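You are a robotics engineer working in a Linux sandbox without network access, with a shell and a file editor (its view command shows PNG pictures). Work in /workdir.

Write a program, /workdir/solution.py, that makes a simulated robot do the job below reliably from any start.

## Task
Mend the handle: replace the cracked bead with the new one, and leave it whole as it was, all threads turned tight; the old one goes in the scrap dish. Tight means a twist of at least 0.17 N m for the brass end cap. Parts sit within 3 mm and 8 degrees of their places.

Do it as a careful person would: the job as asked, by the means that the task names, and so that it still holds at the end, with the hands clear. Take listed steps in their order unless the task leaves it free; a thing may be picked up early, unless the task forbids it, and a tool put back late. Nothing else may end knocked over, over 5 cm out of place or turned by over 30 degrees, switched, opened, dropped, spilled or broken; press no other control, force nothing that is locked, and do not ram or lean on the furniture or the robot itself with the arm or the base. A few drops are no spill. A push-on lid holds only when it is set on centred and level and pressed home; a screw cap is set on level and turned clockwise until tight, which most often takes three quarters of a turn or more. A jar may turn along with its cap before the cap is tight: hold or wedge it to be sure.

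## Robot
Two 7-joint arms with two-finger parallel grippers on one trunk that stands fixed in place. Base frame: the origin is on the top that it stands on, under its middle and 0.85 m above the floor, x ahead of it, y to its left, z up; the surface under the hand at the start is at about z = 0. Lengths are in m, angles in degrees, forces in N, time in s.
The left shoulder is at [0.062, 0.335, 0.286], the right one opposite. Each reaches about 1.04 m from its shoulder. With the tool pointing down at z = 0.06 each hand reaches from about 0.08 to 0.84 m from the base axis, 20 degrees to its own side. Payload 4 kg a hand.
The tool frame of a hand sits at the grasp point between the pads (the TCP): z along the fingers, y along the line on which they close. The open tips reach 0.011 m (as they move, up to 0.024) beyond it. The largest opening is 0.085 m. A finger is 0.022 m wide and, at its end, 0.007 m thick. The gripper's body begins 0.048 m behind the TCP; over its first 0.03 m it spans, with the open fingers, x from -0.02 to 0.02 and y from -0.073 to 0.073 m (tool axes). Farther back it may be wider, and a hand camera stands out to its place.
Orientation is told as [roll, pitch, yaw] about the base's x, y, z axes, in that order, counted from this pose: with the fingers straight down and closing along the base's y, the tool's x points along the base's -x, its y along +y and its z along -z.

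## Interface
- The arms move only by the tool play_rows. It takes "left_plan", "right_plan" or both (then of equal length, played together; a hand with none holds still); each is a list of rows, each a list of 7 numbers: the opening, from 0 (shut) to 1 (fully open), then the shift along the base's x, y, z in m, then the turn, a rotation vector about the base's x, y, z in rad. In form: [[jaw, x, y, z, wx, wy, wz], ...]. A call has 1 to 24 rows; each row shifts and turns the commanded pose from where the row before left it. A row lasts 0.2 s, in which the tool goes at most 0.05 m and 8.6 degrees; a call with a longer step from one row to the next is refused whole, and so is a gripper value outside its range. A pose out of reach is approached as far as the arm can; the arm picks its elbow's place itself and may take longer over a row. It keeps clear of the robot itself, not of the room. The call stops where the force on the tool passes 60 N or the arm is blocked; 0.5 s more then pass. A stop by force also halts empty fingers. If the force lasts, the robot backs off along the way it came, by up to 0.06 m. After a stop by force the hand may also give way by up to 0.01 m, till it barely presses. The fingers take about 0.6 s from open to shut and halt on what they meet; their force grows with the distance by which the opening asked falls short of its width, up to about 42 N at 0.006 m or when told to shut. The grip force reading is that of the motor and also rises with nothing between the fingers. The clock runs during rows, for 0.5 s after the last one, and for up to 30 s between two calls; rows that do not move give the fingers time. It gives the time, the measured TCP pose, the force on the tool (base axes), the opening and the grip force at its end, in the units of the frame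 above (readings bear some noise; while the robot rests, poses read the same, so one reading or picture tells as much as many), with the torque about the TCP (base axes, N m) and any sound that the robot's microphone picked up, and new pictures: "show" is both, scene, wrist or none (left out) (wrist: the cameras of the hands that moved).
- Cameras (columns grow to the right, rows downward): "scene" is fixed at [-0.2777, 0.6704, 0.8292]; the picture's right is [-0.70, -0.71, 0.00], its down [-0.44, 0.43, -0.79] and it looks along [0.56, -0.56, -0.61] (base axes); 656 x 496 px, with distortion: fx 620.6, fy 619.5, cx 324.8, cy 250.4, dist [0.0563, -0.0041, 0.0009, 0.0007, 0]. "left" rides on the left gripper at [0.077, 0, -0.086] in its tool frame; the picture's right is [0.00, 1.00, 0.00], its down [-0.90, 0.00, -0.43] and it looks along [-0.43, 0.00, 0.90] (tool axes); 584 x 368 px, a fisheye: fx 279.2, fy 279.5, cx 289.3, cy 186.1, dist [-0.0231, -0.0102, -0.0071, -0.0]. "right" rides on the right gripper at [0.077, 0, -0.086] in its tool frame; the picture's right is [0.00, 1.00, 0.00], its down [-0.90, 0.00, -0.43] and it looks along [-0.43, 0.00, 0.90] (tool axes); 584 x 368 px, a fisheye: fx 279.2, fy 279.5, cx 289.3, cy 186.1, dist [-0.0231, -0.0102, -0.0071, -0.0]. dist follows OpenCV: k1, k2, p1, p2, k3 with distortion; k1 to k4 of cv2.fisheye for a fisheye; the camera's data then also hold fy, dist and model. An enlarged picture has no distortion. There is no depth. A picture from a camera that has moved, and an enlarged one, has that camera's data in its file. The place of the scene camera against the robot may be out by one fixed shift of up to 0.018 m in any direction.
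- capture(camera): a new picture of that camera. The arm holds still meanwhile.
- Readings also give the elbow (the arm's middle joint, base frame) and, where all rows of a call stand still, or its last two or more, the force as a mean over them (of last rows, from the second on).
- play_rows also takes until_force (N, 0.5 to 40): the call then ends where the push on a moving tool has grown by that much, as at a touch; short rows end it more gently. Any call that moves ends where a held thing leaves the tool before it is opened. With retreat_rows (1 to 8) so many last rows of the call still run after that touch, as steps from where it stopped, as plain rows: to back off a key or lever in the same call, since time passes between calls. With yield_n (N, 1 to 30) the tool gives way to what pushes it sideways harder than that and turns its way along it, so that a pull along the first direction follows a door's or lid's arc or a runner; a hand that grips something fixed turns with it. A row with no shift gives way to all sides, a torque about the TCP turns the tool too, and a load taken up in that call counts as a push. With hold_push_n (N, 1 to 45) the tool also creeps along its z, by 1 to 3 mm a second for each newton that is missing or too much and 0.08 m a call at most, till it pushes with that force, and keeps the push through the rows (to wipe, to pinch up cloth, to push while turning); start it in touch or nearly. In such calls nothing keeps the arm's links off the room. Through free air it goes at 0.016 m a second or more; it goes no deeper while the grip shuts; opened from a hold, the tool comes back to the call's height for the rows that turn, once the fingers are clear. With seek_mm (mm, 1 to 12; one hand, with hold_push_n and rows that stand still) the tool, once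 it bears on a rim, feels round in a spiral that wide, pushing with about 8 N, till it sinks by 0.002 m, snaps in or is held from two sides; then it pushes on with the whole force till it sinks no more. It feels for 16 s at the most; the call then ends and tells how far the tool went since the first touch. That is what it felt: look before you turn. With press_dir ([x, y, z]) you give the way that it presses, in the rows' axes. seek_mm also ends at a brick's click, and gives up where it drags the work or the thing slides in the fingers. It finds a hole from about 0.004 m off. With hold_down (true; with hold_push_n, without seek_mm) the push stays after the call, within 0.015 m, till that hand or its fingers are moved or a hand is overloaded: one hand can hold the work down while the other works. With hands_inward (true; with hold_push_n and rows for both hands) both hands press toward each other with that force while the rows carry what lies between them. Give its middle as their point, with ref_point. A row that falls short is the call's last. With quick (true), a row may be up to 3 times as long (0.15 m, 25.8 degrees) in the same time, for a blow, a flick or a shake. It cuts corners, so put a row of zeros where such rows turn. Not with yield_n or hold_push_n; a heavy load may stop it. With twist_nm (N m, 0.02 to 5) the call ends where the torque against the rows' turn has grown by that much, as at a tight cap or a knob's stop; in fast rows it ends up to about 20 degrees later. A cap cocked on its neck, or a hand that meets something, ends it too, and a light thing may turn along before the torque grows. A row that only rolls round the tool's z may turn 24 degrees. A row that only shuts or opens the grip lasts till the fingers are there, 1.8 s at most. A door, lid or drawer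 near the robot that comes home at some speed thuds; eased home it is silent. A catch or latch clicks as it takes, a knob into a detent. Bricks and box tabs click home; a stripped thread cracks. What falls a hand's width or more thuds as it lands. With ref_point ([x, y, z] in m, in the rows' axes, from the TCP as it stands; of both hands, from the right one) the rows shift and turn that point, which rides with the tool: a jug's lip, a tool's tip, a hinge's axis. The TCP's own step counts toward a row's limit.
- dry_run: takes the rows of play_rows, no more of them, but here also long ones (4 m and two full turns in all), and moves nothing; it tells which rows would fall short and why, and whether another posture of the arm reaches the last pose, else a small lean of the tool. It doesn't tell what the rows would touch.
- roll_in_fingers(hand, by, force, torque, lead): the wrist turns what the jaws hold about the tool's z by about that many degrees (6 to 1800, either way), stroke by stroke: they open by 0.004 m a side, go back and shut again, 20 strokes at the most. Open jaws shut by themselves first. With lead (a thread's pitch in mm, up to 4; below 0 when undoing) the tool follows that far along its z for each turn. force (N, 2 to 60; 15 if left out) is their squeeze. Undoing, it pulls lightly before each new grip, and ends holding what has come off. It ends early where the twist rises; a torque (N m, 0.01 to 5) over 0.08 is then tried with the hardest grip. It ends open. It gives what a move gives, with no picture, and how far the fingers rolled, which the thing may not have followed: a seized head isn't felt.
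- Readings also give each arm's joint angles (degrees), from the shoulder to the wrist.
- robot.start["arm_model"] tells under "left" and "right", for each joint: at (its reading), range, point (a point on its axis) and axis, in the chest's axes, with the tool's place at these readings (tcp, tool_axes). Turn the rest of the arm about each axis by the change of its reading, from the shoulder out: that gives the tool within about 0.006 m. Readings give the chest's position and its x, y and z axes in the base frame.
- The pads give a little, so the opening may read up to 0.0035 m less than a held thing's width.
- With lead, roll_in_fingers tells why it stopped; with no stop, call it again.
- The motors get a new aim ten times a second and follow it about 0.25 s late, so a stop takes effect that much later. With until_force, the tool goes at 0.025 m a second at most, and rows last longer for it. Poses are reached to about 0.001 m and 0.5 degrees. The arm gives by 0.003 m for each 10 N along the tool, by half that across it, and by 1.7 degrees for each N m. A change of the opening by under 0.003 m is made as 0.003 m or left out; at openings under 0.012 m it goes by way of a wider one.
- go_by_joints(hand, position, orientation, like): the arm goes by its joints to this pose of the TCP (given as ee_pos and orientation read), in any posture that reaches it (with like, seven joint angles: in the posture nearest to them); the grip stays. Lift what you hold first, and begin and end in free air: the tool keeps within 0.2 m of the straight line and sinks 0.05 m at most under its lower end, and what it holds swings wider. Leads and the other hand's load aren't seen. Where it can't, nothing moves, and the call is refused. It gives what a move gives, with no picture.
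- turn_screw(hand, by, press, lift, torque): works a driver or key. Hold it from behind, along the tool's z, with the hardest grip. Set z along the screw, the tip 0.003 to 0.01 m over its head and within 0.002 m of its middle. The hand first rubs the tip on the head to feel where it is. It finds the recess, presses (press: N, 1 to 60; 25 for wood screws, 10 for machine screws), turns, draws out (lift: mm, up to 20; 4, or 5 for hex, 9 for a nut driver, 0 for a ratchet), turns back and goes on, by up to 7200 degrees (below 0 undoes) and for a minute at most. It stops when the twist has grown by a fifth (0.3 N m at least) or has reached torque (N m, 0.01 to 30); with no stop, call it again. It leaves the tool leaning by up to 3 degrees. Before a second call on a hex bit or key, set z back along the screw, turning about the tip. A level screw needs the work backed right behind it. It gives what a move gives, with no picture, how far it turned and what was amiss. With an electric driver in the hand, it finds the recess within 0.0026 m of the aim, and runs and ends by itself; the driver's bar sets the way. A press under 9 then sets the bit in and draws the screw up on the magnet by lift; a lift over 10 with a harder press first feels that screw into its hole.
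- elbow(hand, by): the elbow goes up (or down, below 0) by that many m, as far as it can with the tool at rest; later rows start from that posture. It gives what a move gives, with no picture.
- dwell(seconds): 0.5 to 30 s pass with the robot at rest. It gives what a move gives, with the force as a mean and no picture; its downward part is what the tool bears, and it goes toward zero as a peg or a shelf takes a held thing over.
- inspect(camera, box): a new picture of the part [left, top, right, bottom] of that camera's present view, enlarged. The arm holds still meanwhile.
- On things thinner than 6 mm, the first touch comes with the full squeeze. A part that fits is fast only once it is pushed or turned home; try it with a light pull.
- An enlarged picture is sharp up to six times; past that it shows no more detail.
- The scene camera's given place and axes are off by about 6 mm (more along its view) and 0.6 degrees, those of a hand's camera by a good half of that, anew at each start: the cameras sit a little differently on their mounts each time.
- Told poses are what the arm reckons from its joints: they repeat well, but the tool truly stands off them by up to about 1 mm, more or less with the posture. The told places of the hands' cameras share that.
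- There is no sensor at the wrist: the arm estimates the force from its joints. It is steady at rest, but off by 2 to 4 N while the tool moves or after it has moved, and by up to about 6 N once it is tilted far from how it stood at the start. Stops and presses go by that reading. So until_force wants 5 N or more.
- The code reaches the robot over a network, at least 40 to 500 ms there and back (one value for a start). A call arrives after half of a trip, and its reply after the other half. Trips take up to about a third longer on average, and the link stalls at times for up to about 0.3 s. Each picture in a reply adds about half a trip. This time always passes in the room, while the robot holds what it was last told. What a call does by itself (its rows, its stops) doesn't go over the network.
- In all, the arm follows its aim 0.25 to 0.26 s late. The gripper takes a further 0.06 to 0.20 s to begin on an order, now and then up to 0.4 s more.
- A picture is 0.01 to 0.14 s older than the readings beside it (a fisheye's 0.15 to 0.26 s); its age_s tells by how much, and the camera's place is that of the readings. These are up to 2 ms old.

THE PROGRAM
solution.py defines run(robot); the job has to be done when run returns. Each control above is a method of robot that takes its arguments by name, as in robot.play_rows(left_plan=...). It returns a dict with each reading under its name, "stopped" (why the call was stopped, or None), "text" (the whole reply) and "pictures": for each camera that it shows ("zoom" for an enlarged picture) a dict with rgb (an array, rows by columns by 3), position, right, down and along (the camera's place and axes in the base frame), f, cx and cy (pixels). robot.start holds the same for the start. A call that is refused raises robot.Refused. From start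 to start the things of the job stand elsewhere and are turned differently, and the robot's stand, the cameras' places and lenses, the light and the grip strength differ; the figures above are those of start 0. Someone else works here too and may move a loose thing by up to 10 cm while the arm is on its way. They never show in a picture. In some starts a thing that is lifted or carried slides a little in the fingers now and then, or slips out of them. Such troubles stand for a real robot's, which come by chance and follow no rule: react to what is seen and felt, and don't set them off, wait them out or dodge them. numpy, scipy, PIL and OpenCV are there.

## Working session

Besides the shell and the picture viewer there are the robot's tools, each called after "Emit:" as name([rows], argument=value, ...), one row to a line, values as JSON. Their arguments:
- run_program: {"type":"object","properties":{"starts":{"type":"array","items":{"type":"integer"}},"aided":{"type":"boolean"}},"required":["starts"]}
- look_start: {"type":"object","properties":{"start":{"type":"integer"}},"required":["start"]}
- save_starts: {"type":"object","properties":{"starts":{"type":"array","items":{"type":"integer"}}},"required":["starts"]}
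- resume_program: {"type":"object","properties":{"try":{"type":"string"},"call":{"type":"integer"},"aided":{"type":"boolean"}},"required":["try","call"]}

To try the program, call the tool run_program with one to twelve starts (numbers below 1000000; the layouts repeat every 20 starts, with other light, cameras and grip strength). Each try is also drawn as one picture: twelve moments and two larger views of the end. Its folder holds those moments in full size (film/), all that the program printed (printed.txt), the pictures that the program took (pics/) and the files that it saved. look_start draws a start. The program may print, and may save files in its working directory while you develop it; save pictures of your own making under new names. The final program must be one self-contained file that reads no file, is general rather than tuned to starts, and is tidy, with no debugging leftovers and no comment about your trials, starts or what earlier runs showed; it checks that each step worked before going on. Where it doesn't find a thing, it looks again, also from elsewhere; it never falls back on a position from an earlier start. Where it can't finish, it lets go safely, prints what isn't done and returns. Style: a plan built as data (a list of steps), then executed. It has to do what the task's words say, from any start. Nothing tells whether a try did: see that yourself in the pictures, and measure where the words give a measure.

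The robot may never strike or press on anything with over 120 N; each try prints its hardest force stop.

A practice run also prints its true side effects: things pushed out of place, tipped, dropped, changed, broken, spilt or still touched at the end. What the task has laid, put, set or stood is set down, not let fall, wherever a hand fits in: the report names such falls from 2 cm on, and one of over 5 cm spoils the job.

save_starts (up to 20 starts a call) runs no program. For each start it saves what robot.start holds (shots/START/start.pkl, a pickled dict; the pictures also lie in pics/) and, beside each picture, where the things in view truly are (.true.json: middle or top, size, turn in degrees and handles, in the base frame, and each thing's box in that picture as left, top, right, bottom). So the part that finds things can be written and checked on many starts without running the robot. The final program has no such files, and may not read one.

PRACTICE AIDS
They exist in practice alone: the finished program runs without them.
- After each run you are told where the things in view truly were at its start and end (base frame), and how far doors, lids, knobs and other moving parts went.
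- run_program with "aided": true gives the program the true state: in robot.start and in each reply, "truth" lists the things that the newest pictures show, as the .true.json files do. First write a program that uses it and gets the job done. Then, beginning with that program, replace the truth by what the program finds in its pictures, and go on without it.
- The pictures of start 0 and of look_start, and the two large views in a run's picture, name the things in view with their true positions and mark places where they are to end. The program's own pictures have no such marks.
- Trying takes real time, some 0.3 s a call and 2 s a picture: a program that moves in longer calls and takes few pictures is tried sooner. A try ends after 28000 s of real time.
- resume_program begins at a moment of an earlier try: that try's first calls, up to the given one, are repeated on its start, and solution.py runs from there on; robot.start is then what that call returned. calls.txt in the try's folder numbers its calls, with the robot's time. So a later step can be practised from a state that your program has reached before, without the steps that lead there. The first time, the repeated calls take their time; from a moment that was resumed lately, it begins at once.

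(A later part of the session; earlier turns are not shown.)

```bash
cd /workdir && ls && wc -l src/*.py && cat src/a_geometry.py src/b_parts.py src/c_fit.py
```

```text
__pycache__
dev.py
exp
mk.sh
pics
runs
shots
solution.py
src
start0
tools.py
view
  163 src/a_geometry.py
   23 src/b_parts.py
  106 src/c_fit.py
   66 src/d_shapes.py
   63 src/e_colours.py
  129 src/f_arm.py
   96 src/g_room.py
  108 src/h_pilot.py
   70 src/i_eyes.py
  330 src/j_job.py
   23 src/k_plan.py
 1177 total
"""Mend a bead handle: swap its cracked bead for the new one and screw the end cap back on tight.

The job is a list of steps (see make_plan) that Job carries out one by one. Every part is
located by fitting its known outline to enlarged pictures of the hand's camera, and every step
checks its own outcome before the next one begins. Lengths are in metres, angles in degrees.
"""
from dataclasses import dataclass

import cv2
import numpy as np
from scipy.spatial.transform import Rotation

UP = np.array([0.0, 0.0, 1.0])
FLAT = np.array([1.0, 1.0, 0.0])


class Trouble(Exception):
    """A try at a step did not work out."""


# ---------------------------------------------------------------- geometry

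def norm(v):
    return np.linalg.norm(v, axis=-1)


def unit(v):
    v = np.asarray(v, float)
    return v / (norm(v)[..., None] + 1e-12)


def angle(a, b):
    return np.degrees(np.arccos(np.clip(np.sum(unit(a) * unit(b), -1), -1, 1)))


def angle_about(axis, a, b):
    """The signed angle from a to b, both square to the axis."""
    return np.degrees(np.arctan2(np.sum(np.cross(a, b) * axis, -1), np.sum(a * b, -1)))


def turn(axis, degrees):
    return Rotation.from_rotvec(unit(axis) * np.radians(degrees)).as_matrix()


def turn_onto(a, b):
    """The smallest rotation that takes direction a to direction b."""
    return turn(np.cross(a, b), angle(a, b))


def turn_between(rot_a, rot_b):
    """The rotation vector (rad, base axes) from one orientation to another."""
    return Rotation.from_matrix(rot_b @ rot_a.T).as_rotvec()


def frame_along(axis):
    """Some frame whose z is the given axis."""
    z = unit(axis)
    x = unit(np.cross(np.eye(3)[np.argmin(np.abs(z))], z))
    return np.column_stack([x, np.cross(z, x), z])


def tool_frame(heading, lean):
    """Fingers leaning from straight down toward a heading; with lean > 0 the camera is on top."""
    return turn(UP, heading) @ turn([0, -1, 0], lean) @ np.diag([1.0, -1.0, -1.0])


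def circle(radius, height, count):
    a = np.linspace(0, 2 * np.pi, count, endpoint=False)
    return np.column_stack([radius * np.cos(a), radius * np.sin(a), np.full(count, height)])


def line(a, b, count):
    return np.linspace(np.asarray(a, float), np.asarray(b, float), count)


@dataclass
class Pose:
    """A place and an orientation; a fitted pose also tells how much of its outline was found."""
    at: np.ndarray
    frame: np.ndarray
    score: float = 0.0

    @property
    def axis(self):
        return self.frame[..., 2]

    def moved(self, shift):
        return Pose(self.at + shift, self.frame)

    def at_height(self, z):
        return Pose(self.at * FLAT + z * UP, self.frame)

    def place(self, points):
        return self.at + points @ self.frame.T

    def inverse(self):
        return Pose(-self.at @ self.frame, self.frame.T)

    def __matmul__(self, other):
        return Pose(self.place(other.at), self.frame @ other.frame, other.score)


class Camera:
    """A picture with its camera's model; shift corrects the camera's told place."""

    def __init__(self, picture, shift=0.0):
        self.rgb = picture["rgb"]
        self.size = np.array(self.rgb.shape[1::-1])
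        self.origin = np.asarray(picture["position"], float) + shift
        self.axes = np.array([picture[k] for k in ("right", "down", "along")], float)
        self.focal = np.array([picture["f"], picture.get("fy", picture["f"])])
        self.middle = np.array([picture["cx"], picture["cy"]])
        self.model = picture.get("model")
        self.dist = np.asarray(picture.get("dist", np.zeros(5)), float)

    def project(self, points):
        local = (np.asarray(points) - self.origin) @ self.axes.T
        k = self.dist
        if self.model == "fisheye":
            off_axis = norm(local[..., :2]) + 1e-12
            t = np.arctan2(off_axis, local[..., 2])
            bent = np.where(t < 1.3, t * np.polyval([*k[3::-1], 1], t * t), 10)
            flat = local[..., :2] * (bent / off_axis)[..., None]
        else:
            flat = local[..., :2] / np.maximum(local[..., 2:], 1e-3)
            if self.model:
                r2 = np.minimum(np.sum(flat ** 2, -1), 2)
                flat = flat * np.polyval([k[4], k[1], k[0], 1], r2)[..., None]
        return self.middle + self.focal * flat

    def ray(self, pixel):
        flat = ((np.asarray(pixel, float) - self.middle) / self.focal).reshape(1, 1, 2)
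        if self.model == "fisheye":
            flat = cv2.fisheye.undistortPoints(flat, np.eye(3), self.dist[:4])
        elif self.model:
            flat = cv2.undistortPoints(flat, np.eye(3), self.dist)
        return unit(np.append(flat.ravel(), 1) @ self.axes)

    def on_level(self, pixel, z):
        """Where a pixel's ray meets the level z; far away if it never does."""
        ray = self.ray(pixel)
        return self.origin + ray * (z - self.origin[2]) / min(ray[2], -1e-3)

    def scale(self, point):
        """Pixels per metre at a point."""
        local = (point - self.origin) @ self.axes.T
        return self.focal[0] / (norm(local) if self.model == "fisheye" else max(local[2], 1e-3))

    def shows(self, points, margin=0):
        pixels = self.project(points)
        return np.all((pixels >= margin) & (pixels <= self.size - 1 - margin), -1)

    def sample(self, image, points):
        """An image of this picture's size, read where the points appear; zero outside it."""
        return sample(image, self.project(points))


def sample(image, pixels):
    grid = pixels.reshape(-1, pixels.shape[-2], 2).astype(np.float32)
    values = cv2.remap(image, grid, None, cv2.INTER_LINEAR)
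    return values.reshape(pixels.shape[:-1] + image.shape[2:])


# ---------------------------------------------------------------- the parts

CAP, CRACKED, NEW, DISH = "end cap", "cracked bead", "new bead", "scrap dish"
HANDLE = ["brown bead", "orange bead", CRACKED, "green bead", "teal bead", "blue bead", "purple bead"]
HUES = {"brown bead": (20, 12), "orange bead": (21, 8), CRACKED: (42, 9), NEW: (46, 9),    # middle, spread
        "green bead": (100, 24), "teal bead": (170, 18), "blue bead": (219, 15), "purple bead": (281, 24),
        CAP: (41, 8), DISH: (3, 9)}

BEAD_HEIGHT, BEAD_RADIUS, BEAD_FACE, BEAD_BORE = 0.021, 0.0135, 0.0094, 0.0031
BEAD_PROFILE = [(BEAD_FACE, 0.0105), (0.01235, 0.0068), (0.01325, 0.0034), (BEAD_RADIUS, 0.0)]
CAP_RADIUS, CAP_WALL = 0.01257, 0.0097
CAP_RING_RADIUS, CAP_RING_WIRE, CAP_RING_MIDDLE = 0.00795, 0.00215, 0.01846
ROD_RADIUS, ROD_TOP, STACK_FOOT = 0.0025, 0.229, 0.0707
BOARD_HALF, BOARD_TOP = np.array([0.21, 0.11]), 0.009
VICE_HALF, VICE_TOP = np.array([0.047, 0.06]), 0.066
DISH_HALF, DISH_FLOOR, DISH_RIM = 0.045, 0.004, 0.02


def seat_height(index):
    """The height of the middle of the bead with this number on the rod."""
    return STACK_FOOT + (index + 0.5) * BEAD_HEIGHT


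# ---------------------------------------------------------------- fitting outlines to pictures

class Edges:
    """Lays the outline of a known shape onto the edges of an enlarged picture.

    A shape is a function (camera, pose) -> (points on its visible edges, their tangents).
    """

    def __init__(self, camera, near):
        self.camera = camera
        self.mm = camera.scale(near) / 1000
        smooth = cv2.GaussianBlur(np.sqrt(camera.rgb.astype(np.float32) + 4), (0, 0), 1.4)
        self.dx, self.dy = (cv2.Sobel(smooth, cv2.CV_32F, i, 1 - i, scale=1 / 8) for i in (1, 0))
        self.grain = 2.5 * np.median(norm(self.dx)) + 0.02

    def outline(self, shape, pose):
        points, tangents = shape(self.camera, pose)
        pixels = self.camera.project(points)
        along = unit(self.camera.project(points + 1e-5 * tangents) - pixels)
        return points, pixels, along[:, ::-1] * [1, -1]

    def slope(self, pixels, normals):
        """How steeply the colour changes across, rather than along, an outline."""
        dx, dy = sample(self.dx, pixels), sample(self.dy, pixels)
        nx, ny = normals[:, :1], normals[:, 1:]
        return np.maximum(norm(dx * nx + dy * ny) - 0.7 * norm(dx * ny - dy * nx), 0)

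    def support(self, slope):
        return slope ** 2 / (slope ** 2 + self.grain ** 2)

    def slide(self, shape, pose, reach_mm, count=3):
        """The best few places for the outline when it is only slid across the picture."""
        _, pixels, normals = self.outline(shape, pose)
        steps = np.arange(-reach_mm * self.mm, reach_mm * self.mm + 1, 3.0)
        shifts = np.stack(np.meshgrid(steps, steps), -1).reshape(-1, 2)
        scores = self.support(self.slope(pixels + shifts[:, None], normals)).mean(1)
        found = []
        for _ in range(count):
            shift = shifts[np.argmax(scores)]
            scores[norm(shifts - shift) < self.mm] = -1
            found.append(pose.moved(shift @ self.camera.axes[:2] / self.mm / 1000))
        return found

    def refine(self, shape, pose, spread, swing=0.0, start_mm=0.7):
        """Move and turn a shape onto the nearest edges.

        spread (m, per base axis) and swing (degrees, about the shape's own axes) say how far
        from its given pose the shape is expected to be.
        """
        doubt = np.concatenate([np.ones(3) * spread, np.ones(3) * np.radians(swing)]) + 1e-9
        change = np.zeros(6)
        now = pose
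        for width in np.geomspace(max(start_mm * self.mm, 1.5), 1.5, 9):
            points, pixels, normals = self.outline(shape, now)
            offset, weight = self.nearest_edges(pixels, normals, width)
            motions = [*np.eye(3), *(np.cross(a, points - now.at) for a in now.frame.T)]
            jacobian = np.column_stack([
                np.sum((self.camera.project(points + 1e-5 * m) - pixels) * normals, 1) / 1e-5
                for m in motions]) * doubt
            weighted = jacobian.T * weight / (2.0 * width) ** 2
            change += doubt * np.linalg.solve(weighted @ jacobian + np.eye(6),
                                              weighted @ offset - change / doubt)
            now = Pose(pose.at + change[:3], pose.frame @ Rotation.from_rotvec(change[3:]).as_matrix())
        _, pixels, normals = self.outline(shape, now)
        now.score = float(self.nearest_edges(pixels, normals, 1.8)[1].mean())
        return now

    def nearest_edges(self, pixels, normals, width):
        """For each outline point: the offset to its likeliest edge, and that edge's weight."""
        reach = int(2.5 * width) + 2
        offsets = np.arange(-reach, reach + 1.0)
        slope = self.slope(pixels + offsets[:, None, None] * normals, normals)
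        before, here, after = slope[:-2], slope[1:-1], slope[2:]
        peak = (here >= before) & (here > after)
        place = offsets[1:-1, None] + peak * 0.5 * (before - after) / np.minimum(before - 2 * here + after, -1e-9)
        weight = peak * self.support(here) * np.exp(-0.5 * (place / width) ** 2)
        chosen = np.argmax(weight * np.sqrt(here), 0), np.arange(len(pixels))
        return place[chosen], weight[chosen]


def best(poses):
    return max(poses, key=lambda pose: pose.score)


def silhouette(camera, cloud, count):
    """Evenly spaced points, with tangents, around the outline of a convex body."""
    pixels = camera.project(cloud).astype(np.float32)
    hull = cv2.convexHull(pixels, returnPoints=False).ravel()
    hull = np.append(hull, hull[0])
    run = np.append(0, np.cumsum(norm(np.diff(pixels[hull], axis=0))))
    at = np.linspace(0, run[-1], count, endpoint=False)
    return loop(np.column_stack([np.interp(at, run, cloud[hull, k]) for k in range(3)]))


def loop(points):
    return points, unit(np.roll(points, -1, 0) - np.roll(points, 1, 0))


def joined(*edges):
    return tuple(np.concatenate(column) for column in zip(*edges))


def kept(edge, mask):
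    return edge[0][mask], edge[1][mask]
```

```bash
cd /workdir && cat src/d_shapes.py src/e_colours.py src/f_arm.py
```

```text
BEAD_CLOUD = np.concatenate([circle(r, s * h, 48) for r, h in BEAD_PROFILE for s in (1, -1)])
TIP_CLOUD = np.concatenate([circle(r, -d, 32) for r, d in ((0.0015, 0), (ROD_RADIUS, 0.0018), (ROD_RADIUS, 0.02))])


def bead_shape(camera, pose):
    """A bead about its middle: its outline, and the rim and bore of the face that shows."""
    facing = unit(camera.origin - pose.at) @ pose.axis
    face = np.sign(facing) * BEAD_HEIGHT / 2
    edges = [silhouette(camera, pose.place(BEAD_CLOUD), 72)]
    if abs(facing) > 0.25:
        edges += [loop(pose.place(circle(r, face, n))) for r, n in ((BEAD_FACE, 48), (BEAD_BORE, 36))]
    return joined(*edges)


def tip_shape(camera, pose):
    """The end of the rod, about the middle of its top."""
    outline = silhouette(camera, pose.place(TIP_CLOUD), 100)
    return joined(kept(outline, (pose.at - outline[0]) @ pose.axis < 0.01), loop(pose.place(circle(0.0015, 0, 16))))


def cap_shape(camera, pose):
    """The cap about the middle of its twelve-sided wall; its ring lies in the frame's xz plane."""
    eye = pose.inverse().place(camera.origin)
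    corners = circle(CAP_RADIUS, 0, 12)
    edges = []
    for a, b in zip(corners, np.roll(corners, 1, 0)):
        points, tangents = line(a, b, 9)[1:-1], np.tile(unit(b - a), (7, 1))
        wall_shows = (eye - a) @ (a + b) > 0
        for side in (1, -1):
            if wall_shows or side * eye[2] > 0:
                edges.append((points + side * CAP_WALL / 2 * UP, tangents))
    wire, along = (v[:, [0, 2, 1]] for v in loop(circle(CAP_RING_RADIUS, 0, 28)))
    wire = wire + CAP_RING_MIDDLE * UP
    across = unit(np.cross(along, eye - wire))
    body = joined(*edges)
    gaps = np.cross(unit(body[0] - eye)[:, None], wire - eye)
    edges = [kept(body, norm(gaps).min(1) > 1.2 * CAP_RING_WIRE)]
    edges += [kept((wire + s * CAP_RING_WIRE * across, along), wire[:, 2] > CAP_RING_MIDDLE - 0.005) for s in (1, -1)]
    points, tangents = joined(*edges)
    return pose.place(points), tangents @ pose.frame.T


def finger_shape(opening, sides):
    """The edges of the half-open fingertips that the hand's camera sees, about the TCP."""
    x, back, corner, tip, rubber, thick = 0.0109, -0.0147, 0.0194, 0.0228, 0.0015, 0.0066
    strokes = [((x, rubber, back + 0.001), (x, rubber, corner - 0.002), 20),
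               ((x, thick, back + 0.001), (x, thick, corner - 0.002), 20),
               ((-x, 0, back + 0.002), (-x, 0, corner - 0.003), 20),
               ((x, 0.002, back), (x, 0.006, back), 10), ((x, 0.001, corner), (x, 0.006, corner), 10),
               ((-x, 0.0003, back), (-x, 0.002, back), 4),
               ((0.007, 0, tip), (-0.005, 0, tip), 10), ((0.009, 0, back), (-0.009, 0, back), 10)]
    one = joined(*((line(a, b, n) + [0, opening / 2, 0], np.tile(unit(np.subtract(b, a)), (n, 1)))
                   for a, b, n in strokes))
    points, tangents = joined(*(tuple(v * [1, side, 1] for v in one) for side in sides))
    return lambda camera, pose: (pose.place(points), tangents @ pose.frame.T)


def fit_fingers(camera, tool, opening):
    """Where the tool seems to be in a picture: both fingers are found together, then fitted singly."""
    edges, both = Edges(camera, tool.at), finger_shape(opening, (1, -1))
    starts = [tool.moved(depth * camera.axes[2]) for depth in np.arange(-0.012, 0.013, 0.003)]
    rough = best(edges.refine(both, near, 0.005) for start in starts for near in edges.slide(both, start, 12, 1))
    left, right = (edges.refine(finger_shape(opening, [side]), rough, 0.005, start_mm=0.4) for side in (1, -1))
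    return Pose((left.at + right.at) / 2, tool.frame, min(left.score, right.score))


# ---------------------------------------------------------------- finding things by their colour

def hsv(camera):
    return cv2.cvtColor(cv2.GaussianBlur(camera.rgb, (0, 0), 0.7).astype(np.float32) / 255, cv2.COLOR_RGB2HSV)


def tint(camera, part):
    """How strongly each pixel has a part's colour, from 0 to 1."""
    hue, saturation, value = cv2.split(hsv(camera))
    middle, spread = HUES[part]
    off = (hue - middle + 180) % 360 - 180
    return np.exp(-0.5 * (off / spread) ** 2) * saturation * np.clip(value / 0.15, 0, 1)


def grid(middle, reach, step):
    steps = np.arange(-reach, reach + step / 2, step)
    return middle + np.stack([*np.meshgrid(steps, steps), np.zeros((len(steps),) * 2)], -1)


def find_handle(camera, beads):
    """The foot of the upright line along which the beads' colours follow each other."""
    feet = grid(np.array([0.35, 0.0, 0.0]), 0.75, 0.003)
    sides = feet + unit((camera.origin - feet) * FLAT) * 0.012 + 0.004 * UP
    match = np.exp(np.mean([np.log(0.03 + camera.sample(tint(camera, bead), sides + seat_height(i) * UP))
                            for i, bead in enumerate(beads)], 0))
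    match = cv2.GaussianBlur(match, (0, 0), 1.3)
    return Pose(feet.reshape(-1, 3)[np.argmax(match)], np.eye(3), float(match.max()))


def find_blobs(camera, image, middle, reach, radius, count=1):
    """The places, level with and around middle, where bright patches of this radius lie."""
    places = grid(middle, reach, radius / 4)
    inside = [camera.sample(image, places + v @ camera.axes) for v in circle(0.55 * radius, 0, 6)]
    around = [camera.sample(image, places + v @ camera.axes) for v in circle(1.7 * radius, 0, 10)]
    contrast = cv2.GaussianBlur(np.mean(inside, 0) - np.quantile(around, 0.7, axis=0).astype(np.float32), (0, 0), 1)
    found = []
    for _ in range(count):
        peak = np.unravel_index(np.argmax(contrast), contrast.shape)
        found.append(Pose(places[peak], np.eye(3), float(contrast[peak])))
        contrast[norm(places - places[peak]) < 2 * radius] = -1
    return found


def find_rectangle(camera, image, near, half):
    """The level rectangle near a point whose border best parts an image's bright from its dark."""
    corners = np.array([[1, 1, 0], [-1, 1, 0], [-1, -1, 0], [1, -1, 0]])
    border = np.concatenate([line(a, b, 17)[1:-1] for a, b in zip(corners, np.roll(corners, 1, 0))])
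    middles = grid(near, 0.012, 0.002).reshape(-1, 1, 3)
    found = []
    for yaw in range(0, 180, 2):
        frame = turn(UP, yaw)
        points = [middles + (border * np.append(half + grow, 0)) @ frame.T for grow in (-0.006, -0.002, 0.002, 0.006)]
        values = [camera.sample(image, p) for p in points]
        contrast = ((values[0] + values[1] - values[2] - values[3]) / 2 * camera.shows(points[3])).mean(1)
        found.append(Pose(middles[np.argmax(contrast), 0], frame, float(contrast.max())))
    return best(found)


def greyness(camera):
    _, saturation, value = cv2.split(hsv(camera))
    return np.clip(0.5 - saturation, 0, 1) * (value > 0.25)


# ---------------------------------------------------------------- one arm with its hand and camera

FULL_OPENING, OPEN, SHUT = 0.085, 0.042, 0.0
BRISK, SLOW, CREEP = 0.035, 0.012, 0.002    # metres per row
TOUCH = 6                                   # N


class Arm:
    def __init__(self, robot, hand):
        self.robot, self.hand = robot, hand
        model = robot.start["arm_model"][hand]
        self.roll_sense = np.sign(np.dot(model["axis"][6], model["tool_axes"][2]))
        self.jaw = 1.0
        self.note(robot.start)
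        self.lens, self.first_tool = Camera(robot.start["pictures"][hand]), self.tool
        self.eye = self.tool.inverse() @ Pose(self.lens.origin, self.lens.axes.T)
        self.camera_shift = np.zeros(3)
        chain = np.array([*(model["point"][i] for i in (1, 3, 5)), model["tcp"]])
        self.shoulder = robot.start["chest position"] + chain[0] @ robot.start["chest axes"]
        self.upper_arm, self.forearm, self.hand_length = norm(np.diff(chain, axis=0))
        self.easy_joints = [*model["at"][:6], 0.0]

    def note(self, reply):
        turned = Rotation.from_euler("xyz", reply[f"{self.hand}_orientation"], degrees=True).as_matrix()
        self.tool = Pose(np.array(reply[f"{self.hand}_ee_pos"], float), turned @ tool_frame(180, 0))
        self.opening = reply[f"{self.hand}_opening"]
        self.hand_roll = self.roll_sense * reply[f"{self.hand}_joint angles"][6]
        return reply

    def rows(self, poses, pace, degrees=8.0):
        """Rows from the measured pose through the poses, with a rest at each."""
        rows, here = [], self.tool
        for pose in poses:
            step = np.append(pose.at - here.at, turn_between(here.frame, pose.frame))
            count = int(max(norm(step[:3]) / pace, np.degrees(norm(step[3:])) / degrees)) + 1
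            rows += [[self.jaw, *(step / count).tolist()]] * count + self.still(1)
            here = pose
        return rows

    def still(self, count):
        return [[self.jaw, 0, 0, 0, 0, 0, 0]] * count

    def play(self, rows, **options):
        """Play rows and tell why they stopped early, if they did."""
        for first in range(0, len(rows), 24):
            plan = {f"{self.hand}_plan": rows[first:first + 24]}
            stopped = self.note(self.robot.play_rows(**plan, **options))["stopped"]
            if stopped:
                return stopped
        return None

    def move(self, *poses, pace=BRISK):
        stopped = self.play(self.rows(poses, pace) + self.still(1))
        if stopped or norm(self.tool.at - poses[-1].at) > 0.008:
            raise Trouble(f"the hand did not get where it was sent ({stopped})")

    def feel(self, pose, pace=CREEP, force=TOUCH):
        """Go toward a pose as far as the way is free, and tell whether something was met."""
        return self.play(self.rows([pose], pace), until_force=force) is not None

    def set_jaws(self, opening):
        self.jaw = opening / FULL_OPENING
        self.play(self.still(1))

    def verdict(self, poses):
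        """What a dry run says of the way through these poses."""
        return self.robot.dry_run(**{f"{self.hand}_plan": self.rows(poses, 4.0, 360.0)})["text"]

    def reaches(self, poses):
        return "fall short" not in self.verdict(poses)

    def go_by_joints(self, pose):
        orientation = Rotation.from_matrix(pose.frame @ tool_frame(180, 0)).as_euler("xyz", degrees=True)
        self.note(self.robot.go_by_joints(hand=self.hand, position=pose.at.tolist(),
                                          orientation=orientation.tolist(), like=self.easy_joints))

    def roll(self, **options):
        return self.note(self.robot.roll_in_fingers(hand=self.hand, **options))

    def view(self):
        return self.corrected(self.robot.capture(camera=self.hand)["pictures"][self.hand])

    def zoom(self, point, half):
        """An enlarged picture of a square, 2 * half wide, around a point."""
        point = (self.first_tool @ self.tool.inverse()).place(point - self.tool.frame @ self.camera_shift)
        reach = min(half * self.lens.scale(point), self.lens.size[1] / 2)
        middle = np.clip(self.lens.project(point), reach, self.lens.size - reach)
        box = np.round([*(middle - reach), *(middle + reach)]).astype(int).tolist()
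        return self.corrected(self.robot.inspect(camera=self.hand, box=box)["pictures"]["zoom"])

    def corrected(self, picture):
        return Camera(picture, self.tool.frame @ self.camera_shift)

    def calibrate(self):
        """Find how the camera really sits on the hand, from where it sees the half-open fingers."""
        self.set_jaws(OPEN)
        self.play(self.still(2))
        seen = fit_fingers(self.zoom(self.tool.at, 0.042), self.tool, self.opening)
        if seen.score < 0.6:
            raise Trouble("the hand's camera does not make out the fingers")
        self.camera_shift = self.camera_shift + (self.tool.at - seen.at) @ self.tool.frame

    def joints(self, tools, swing=0.0):
        """For tool poses: the elbow's bend, the forearm's twist, the wrist's bend and the hand's roll.

        The elbow is taken to be up, or swung sideways from there by so many degrees.
        """
        wrist = tools.at - self.hand_length * tools.axis - self.shoulder
        out, span = unit(wrist), norm(wrist)[..., None]
        level = unit(np.cross(UP, out))
        hinge = np.cos(np.radians(swing)) * level + np.sin(np.radians(swing)) * np.cross(out, level)
        along = np.clip((self.upper_arm ** 2 - self.forearm ** 2 + span ** 2) / (2 * span), 0, self.upper_arm)
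        elbow = along * out + np.sqrt(self.upper_arm ** 2 - along ** 2) * np.cross(out, hinge)
        forearm = unit(wrist - elbow)
        wrist_hinge = unit(np.cross(forearm, tools.axis))
        return np.stack([angle(elbow, forearm), angle_about(forearm, hinge, wrist_hinge), angle(forearm, tools.axis),
                         angle_about(tools.axis, wrist_hinge, -tools.frame[..., 1])], -1)

    def strain(self, tools):
        """Near 0 in the middle of the joints' ranges, and 1 or more where one ends or the hand must roll far."""
        costs = []
        for swing in (-30, -15, 0, 15, 30):
            joints = self.joints(tools, swing)
            share = (joints - [80, 0, 65, 0]) / [58, 150, 46, 168]
            costs.append(np.sum(0.15 * share ** 2 + share ** 12, -1) + (swing / 45) ** 2
                         + np.abs(joints[..., 3] - self.hand_roll) / 250)
        return np.min(costs, 0)
```

```bash
cd /workdir && cat src/g_room.py src/h_pilot.py src/i_eyes.py
```

```text
# ---------------------------------------------------------------- the room that the hand has

CLEAR_RADIUS, CLUTTER_TOP = 0.37, 0.42    # farther from the vice, other things may stand on the bench


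@dataclass
class Prism:
    """An upright obstacle: a rectangle grown by a radius, or a wall along its border."""
    pose: Pose
    half: tuple
    radius: float
    low: float
    high: float
    hollow: bool = False

    def beside(self, points):
        """The level distance from the rectangle's border, below 0 inside it."""
        over = np.abs(((points - self.pose.at) @ self.pose.frame)[..., :2]) - self.half
        return norm(np.maximum(over, 0)) + np.minimum(over.max(-1), 0)

    def distance(self, points):
        beside = self.beside(points)
        beside = (np.abs(beside) if self.hollow else beside) - self.radius
        above = np.maximum(points[..., 2] - self.high, self.low - points[..., 2])
        return np.hypot(np.maximum(beside, 0), np.maximum(above, 0)) + np.minimum(np.maximum(beside, above), 0)


def post(at, radius, high):
    return Prism(Pose(np.array([at[0], at[1], 0.0]), np.eye(3)), (0, 0), radius, -1, high)


FIXTURES = [post((0, 0), 3, 0), post((0, 0), 0.048, 0.04), post((0, 0), 0.024, 0.8),    # bench, trunk
            Prism(Pose(np.array([-0.015, 0, 0]), np.eye(3)), (0.085, 0.027), 0, 0.04, 0.11),
            post((0.06, 0.33), 0.05, 0.35), post((0.06, -0.33), 0.05, 0.35)]            # the arms' columns


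def hand_balls(opening):
    """The hand as balls about the TCP: x, y, z, radius and the room that each likes to have."""
    y = opening / 2
    side = [(x, y + 0.0035, z, 0.0035, 0.003) for x in (-0.0075, 0.0075) for z in (0.0175, 0.008, -0.002, -0.011)]
    side += [(x, y + 0.0035, 0.0208, 0.0035, 0.003) for x in (-0.003, 0.003)]
    side += [(0, y + 0.015, -0.022, 0.014, 0.008), (0, y + 0.021, -0.042, 0.017, 0.01), (0, 0.048, -0.07, 0.02, 0.012),
             (0, 0.017, -0.07, 0.022, 0.012), (0.058, 0.027, -0.152, 0.024, 0.02)]
    middle = [(0.081, 0, -0.098, 0.025, 0.015), (0.05, 0, -0.11, 0.018, 0.015), (-0.04, 0, -0.098, 0.024, 0.015)]
    middle += [(0, 0, z, 0.04, 0.025) for z in (-0.115, -0.145, -0.18, -0.22, -0.265)] + [(0, 0, -0.31, 0.052, 0.03)]
    return np.concatenate([side, np.array(side) * [1, -1, 1, 1, 1], middle])


def stacked(poses):
    return Pose(np.array([pose.at for pose in poses]), np.array([pose.frame for pose in poses]))


class Room:
    """What is known of where things are."""

    def __init__(self):
        self.rod = self.board = self.dish = None
        self.threaded = [*HANDLE, CAP]
        self.loose = {}

    def board_prism(self):
        return Prism(self.board, BOARD_HALF, 0, -1, BOARD_TOP)

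    def level(self, point):
        return BOARD_TOP * (self.board_prism().beside(point) < 0)

    def dish_floor(self):
        return self.level(self.dish.at) + DISH_FLOOR

    def obstacles(self, target):
        """All that the hand must keep off, which the target part is not."""
        found = [*FIXTURES, post(self.rod.at, ROD_RADIUS, ROD_TOP)]
        below = self.threaded[:self.threaded.index(target)] if target in self.threaded else self.threaded
        found.append(post(self.rod.at, BEAD_RADIUS, seat_height(len(below) - 1) + 0.026 * (CAP in below)))
        if self.board:
            found += [self.board_prism(), Prism(Pose(self.rod.at, self.board.frame), VICE_HALF, 0, -1, VICE_TOP)]
        if self.dish:
            rim = self.level(self.dish.at) + DISH_RIM
            found += [Prism(self.dish, (DISH_HALF - 0.002,) * 2, 0.003, -1, rim, hollow=True),
                      Prism(self.dish, (DISH_HALF,) * 2, 0, -1, self.dish_floor())]
        for part, pose in self.loose.items():
            if part != target:
                found.append(post(pose.at, 0.016, pose.at[2] + (0.03 if part == CAP else BEAD_RADIUS)))
        return found

    def crowding(self, arm, tools, opening, target):
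        """For each tool pose: 0 with room to spare, 1 at a touch, and more in a collision."""
        balls = hand_balls(opening)
        centres = tools.at[:, None] + np.einsum("nij,kj->nki", tools.frame, balls[:, :3])
        gap = np.min([prism.distance(centres) for prism in self.obstacles(target)], 0) - balls[:, 3]
        tight = np.max(np.maximum(1 - gap / balls[:, 4], 0), 1)
        beyond = norm((centres - self.rod.at) * FLAT) + balls[:, 3] - CLEAR_RADIUS
        risk = np.max(np.maximum(np.minimum(beyond, CLUTTER_TOP + balls[:, 3] - centres[..., 2]), 0), 1)
        return tight, risk


# ---------------------------------------------------------------- choosing poses and ways

TRAVEL_HEIGHT = 0.30
WORKING_LEANS = (50, 55, 60, 65)    # of the fingers against a bead's bore, so that the rod passes the hand
HEADINGS = range(0, 360, 10)


def raised(tool):
    return tool.moved(np.maximum(TRAVEL_HEIGHT - tool.at[..., 2:], 0) * UP)


def bench_way(tool):
    """The way in to a pose on the bench: by one to look from and one just above it."""
    over = tool.moved(0.015 * UP)
    return [over.moved(-0.08 * tool.axis), over, tool]


def rod_way(tool):
    return [raised(tool), tool]


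def grip_point(part, frame):
    """Where a part should lie between the pads, so that their lowest corner stays off the bench."""
    if part == CAP:
        return np.array([0, 0, 0.0115]) - 0.0095 * unit(frame[2] * [1, 0, 1])
    return np.array([0, 0, 0.0115]) - 0.0065 * unit(frame[2] * [1, 0, 1])


def grasps(part, pose, leans):
    """Tool poses that take a part across its axis, with the fingers at these leans to that axis."""
    ends = [pose.axis] if part == CAP else [pose.axis, -pose.axis]
    frames = [frame_along(end) @ tool_frame(heading, lean) for end in ends for heading in HEADINGS for lean in leans]
    return [Pose(pose.at - frame @ grip_point(part, frame), frame) for frame in frames if frame[2, 2] < -0.35]


def placings(grip, at, headings=HEADINGS):
    """Tool poses that stand a held part upright at a point."""
    level = turn_onto(tool_frame(0, angle(grip.axis, -UP)) @ grip.axis, UP) @ tool_frame(0, angle(grip.axis, -UP))
    return [Pose(at - frame @ grip.at, frame) for frame in (turn(UP, heading) @ level for heading in headings)]


def standings(part, grip, spot, headings=HEADINGS):
    """Tool poses that stand a held part on a spot, or as near above it as the fingertips allow."""
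    tools = placings(grip, spot + middle_height(part, UP) * UP, headings)
    balls = hand_balls(OPEN)
    lowest = np.min(tools[0].place(balls[:, :3])[:, 2] - balls[:, 3])
    return [tool.moved(max(spot[2] + 0.0015 - lowest, 0) * UP) for tool in tools]


class Pilot:
    """Takes one arm through the room."""

    def __init__(self, arm, room):
        self.arm, self.room = arm, room

    def choose(self, options, way, target=None, extra=0.0, opening=OPEN):
        """The easiest of these tool poses whose way in is clear and in reach, or None."""
        if not options:
            return None
        stops = way(stacked(options))
        stops = [raised(stops[0]), *stops]
        samples = [a.moved((b.at - a.at) * share) for a, b in zip(stops, stops[1:]) for share in (0.4, 0.7, 1.0)]
        tight, risk = np.max([self.room.crowding(self.arm, tools, opening, target) for tools in samples], 0)
        strain = np.max([self.arm.strain(tools) for tools in stops], 0)
        here = self.arm.tool
        effort = norm((stops[-1].at - here.at) * FLAT) / 0.4 + norm(turn_between(here.frame, stops[-1].frame)) / 2.5
        cost = strain + effort + 2 * tight ** 2 + risk / 0.03 + extra
        by_joints = None
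        for tool in [options[i] for i in np.argsort(cost) if tight[i] < 1.2 and cost[i] < 30][:8]:
            for route in self.routes(way(tool)[0]):
                verdict = self.arm.verdict(route + way(tool)[1:])
                if "fall short" not in verdict:
                    return tool
                if "another posture" in verdict:
                    by_joints = by_joints or tool
        return by_joints

    def routes(self, goal):
        """Ways to a goal over the handle's top: the straight one, and one that unwinds the wrist."""
        here = self.arm.tool
        if norm((goal.at - here.at) * FLAT) < 0.025 and norm(turn_between(here.frame, goal.frame)) < 0.3:
            return [[goal]]
        first, last = raised(here), raised(goal)
        middle = (first.at + last.at) / 2
        unwound = Pose(middle, turn_onto([1, 0, 0], (middle - self.arm.shoulder) * FLAT) @ tool_frame(0, 0))
        return [[first, last, goal], [first, unwound, last, goal]]

    def travel(self, goal):
        route = next((route for route in self.routes(goal) if self.arm.reaches(route)), None)
        if route is None:
            self.arm.move(raised(self.arm.tool))
            self.arm.go_by_joints(raised(goal).moved(0.05 * UP))
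        self.arm.move(*route or [goal])

    def vantage(self, point, leans, used=()):
        """Go where the hand's camera looks straight at a point, from another side than the used ones."""
        options = []
        for frame in (tool_frame(heading, lean) for heading in HEADINGS for lean in leans):
            eye, along = frame @ self.arm.eye.at, frame @ self.arm.eye.axis
            distance = (TRAVEL_HEIGHT + 0.02 + eye[2] - point[2]) / -along[2]
            if all(norm(turn_between(frame, other.frame)) > 0.8 for other in used):
                options.append(Pose(point - distance * along - eye, frame))
        tool = self.choose(options, lambda tools: [tools])
        if tool:
            self.travel(tool)
        return tool


# ---------------------------------------------------------------- recognising the parts

def shape_of(part):
    return cap_shape if part == CAP else bead_shape


def resting_frames(part):
    """The ways in which a part may lie on the bench."""
    if part == CAP:
        return [turn(UP, yaw) for yaw in range(0, 180, 15)]
    return [np.eye(3), *(turn(UP, yaw) @ turn([0, 1, 0], 90) for yaw in range(0, 180, 15)),
            *(turn(UP, yaw) @ turn([0, 1, 0], 45) for yaw in range(0, 360, 45))]


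def middle_height(part, axis):
    """How high above the bench the middle of a resting part is."""
    upright = abs(axis[2]) > 0.7
    if part == CAP:
        return CAP_WALL / 2 if upright else CAP_RADIUS
    return BEAD_HEIGHT / 2 if upright else BEAD_RADIUS


def has_colour(camera, part, pose):
    spots = pose.at + circle(0.008, 0, 16) @ camera.axes
    return np.median(camera.sample(tint(camera, part), spots)) > 0.13


def fit_part(camera, part, guesses, reach_mm, spread, swing):
    """The part's pose near the first of the guesses that fits well, else the best; None if none fits."""
    edges, shape, fits = Edges(camera, guesses[0].at), shape_of(part), []
    for guess in guesses:
        fits += [edges.refine(shape, start, spread, swing) for start in edges.slide(shape, guess, reach_mm, 2)]
        if best(fits).score > 0.8:
            break
    fit = best(fits)
    return fit if fit.score > 0.55 and has_colour(camera, part, fit) else None


def fit_resting(camera, part, near):
    """A part that lies within two centimetres of a pose, whichever way up."""
    blob = find_blobs(camera, tint(camera, part), near.at, 0.022, BEAD_RADIUS)[0]
    if blob.score < 0.1:
        return None
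    guesses = [Pose(blob.at, frame) for frame in (near.frame, *resting_frames(part))]
    fit = fit_part(camera, part, guesses, 8 if part == CAP else 4, 0.004, (8, 8, 8 * (part == CAP)))
    if fit is None or abs(fit.axis[2]) < 0.98:
        return fit
    return Pose(fit.at, turn_onto(fit.axis, np.sign(fit.axis[2]) * UP) @ fit.frame, fit.score)


def fit_held(camera, part, expected, across):
    """A part in the fingers, which may have slid or turned about the line across them."""
    guesses = [Pose(expected.at, turn(across, tilt) @ expected.frame) for tilt in (0, 15, -15, 30, -30, 50, -50)]
    return fit_part(camera, part, guesses, 10, 0.003, (5, 5, 5 * (part == CAP)))


def fit_tip(camera, near):
    edges = Edges(camera, near)
    starts = edges.slide(tip_shape, Pose(near, np.eye(3)), 3)
    return best(edges.refine(tip_shape, start, (0.001, 0.001, 0.0001), start_mm=0.4) for start in starts)


def without(camera, image, points):
    """An image with the known parts at these points blanked out."""
    for point in points:
        if camera.shows(point):
            cv2.circle(image, np.int32(camera.project(point)).tolist(), int(0.017 * camera.scale(point)), 0, -1)
    return image
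```

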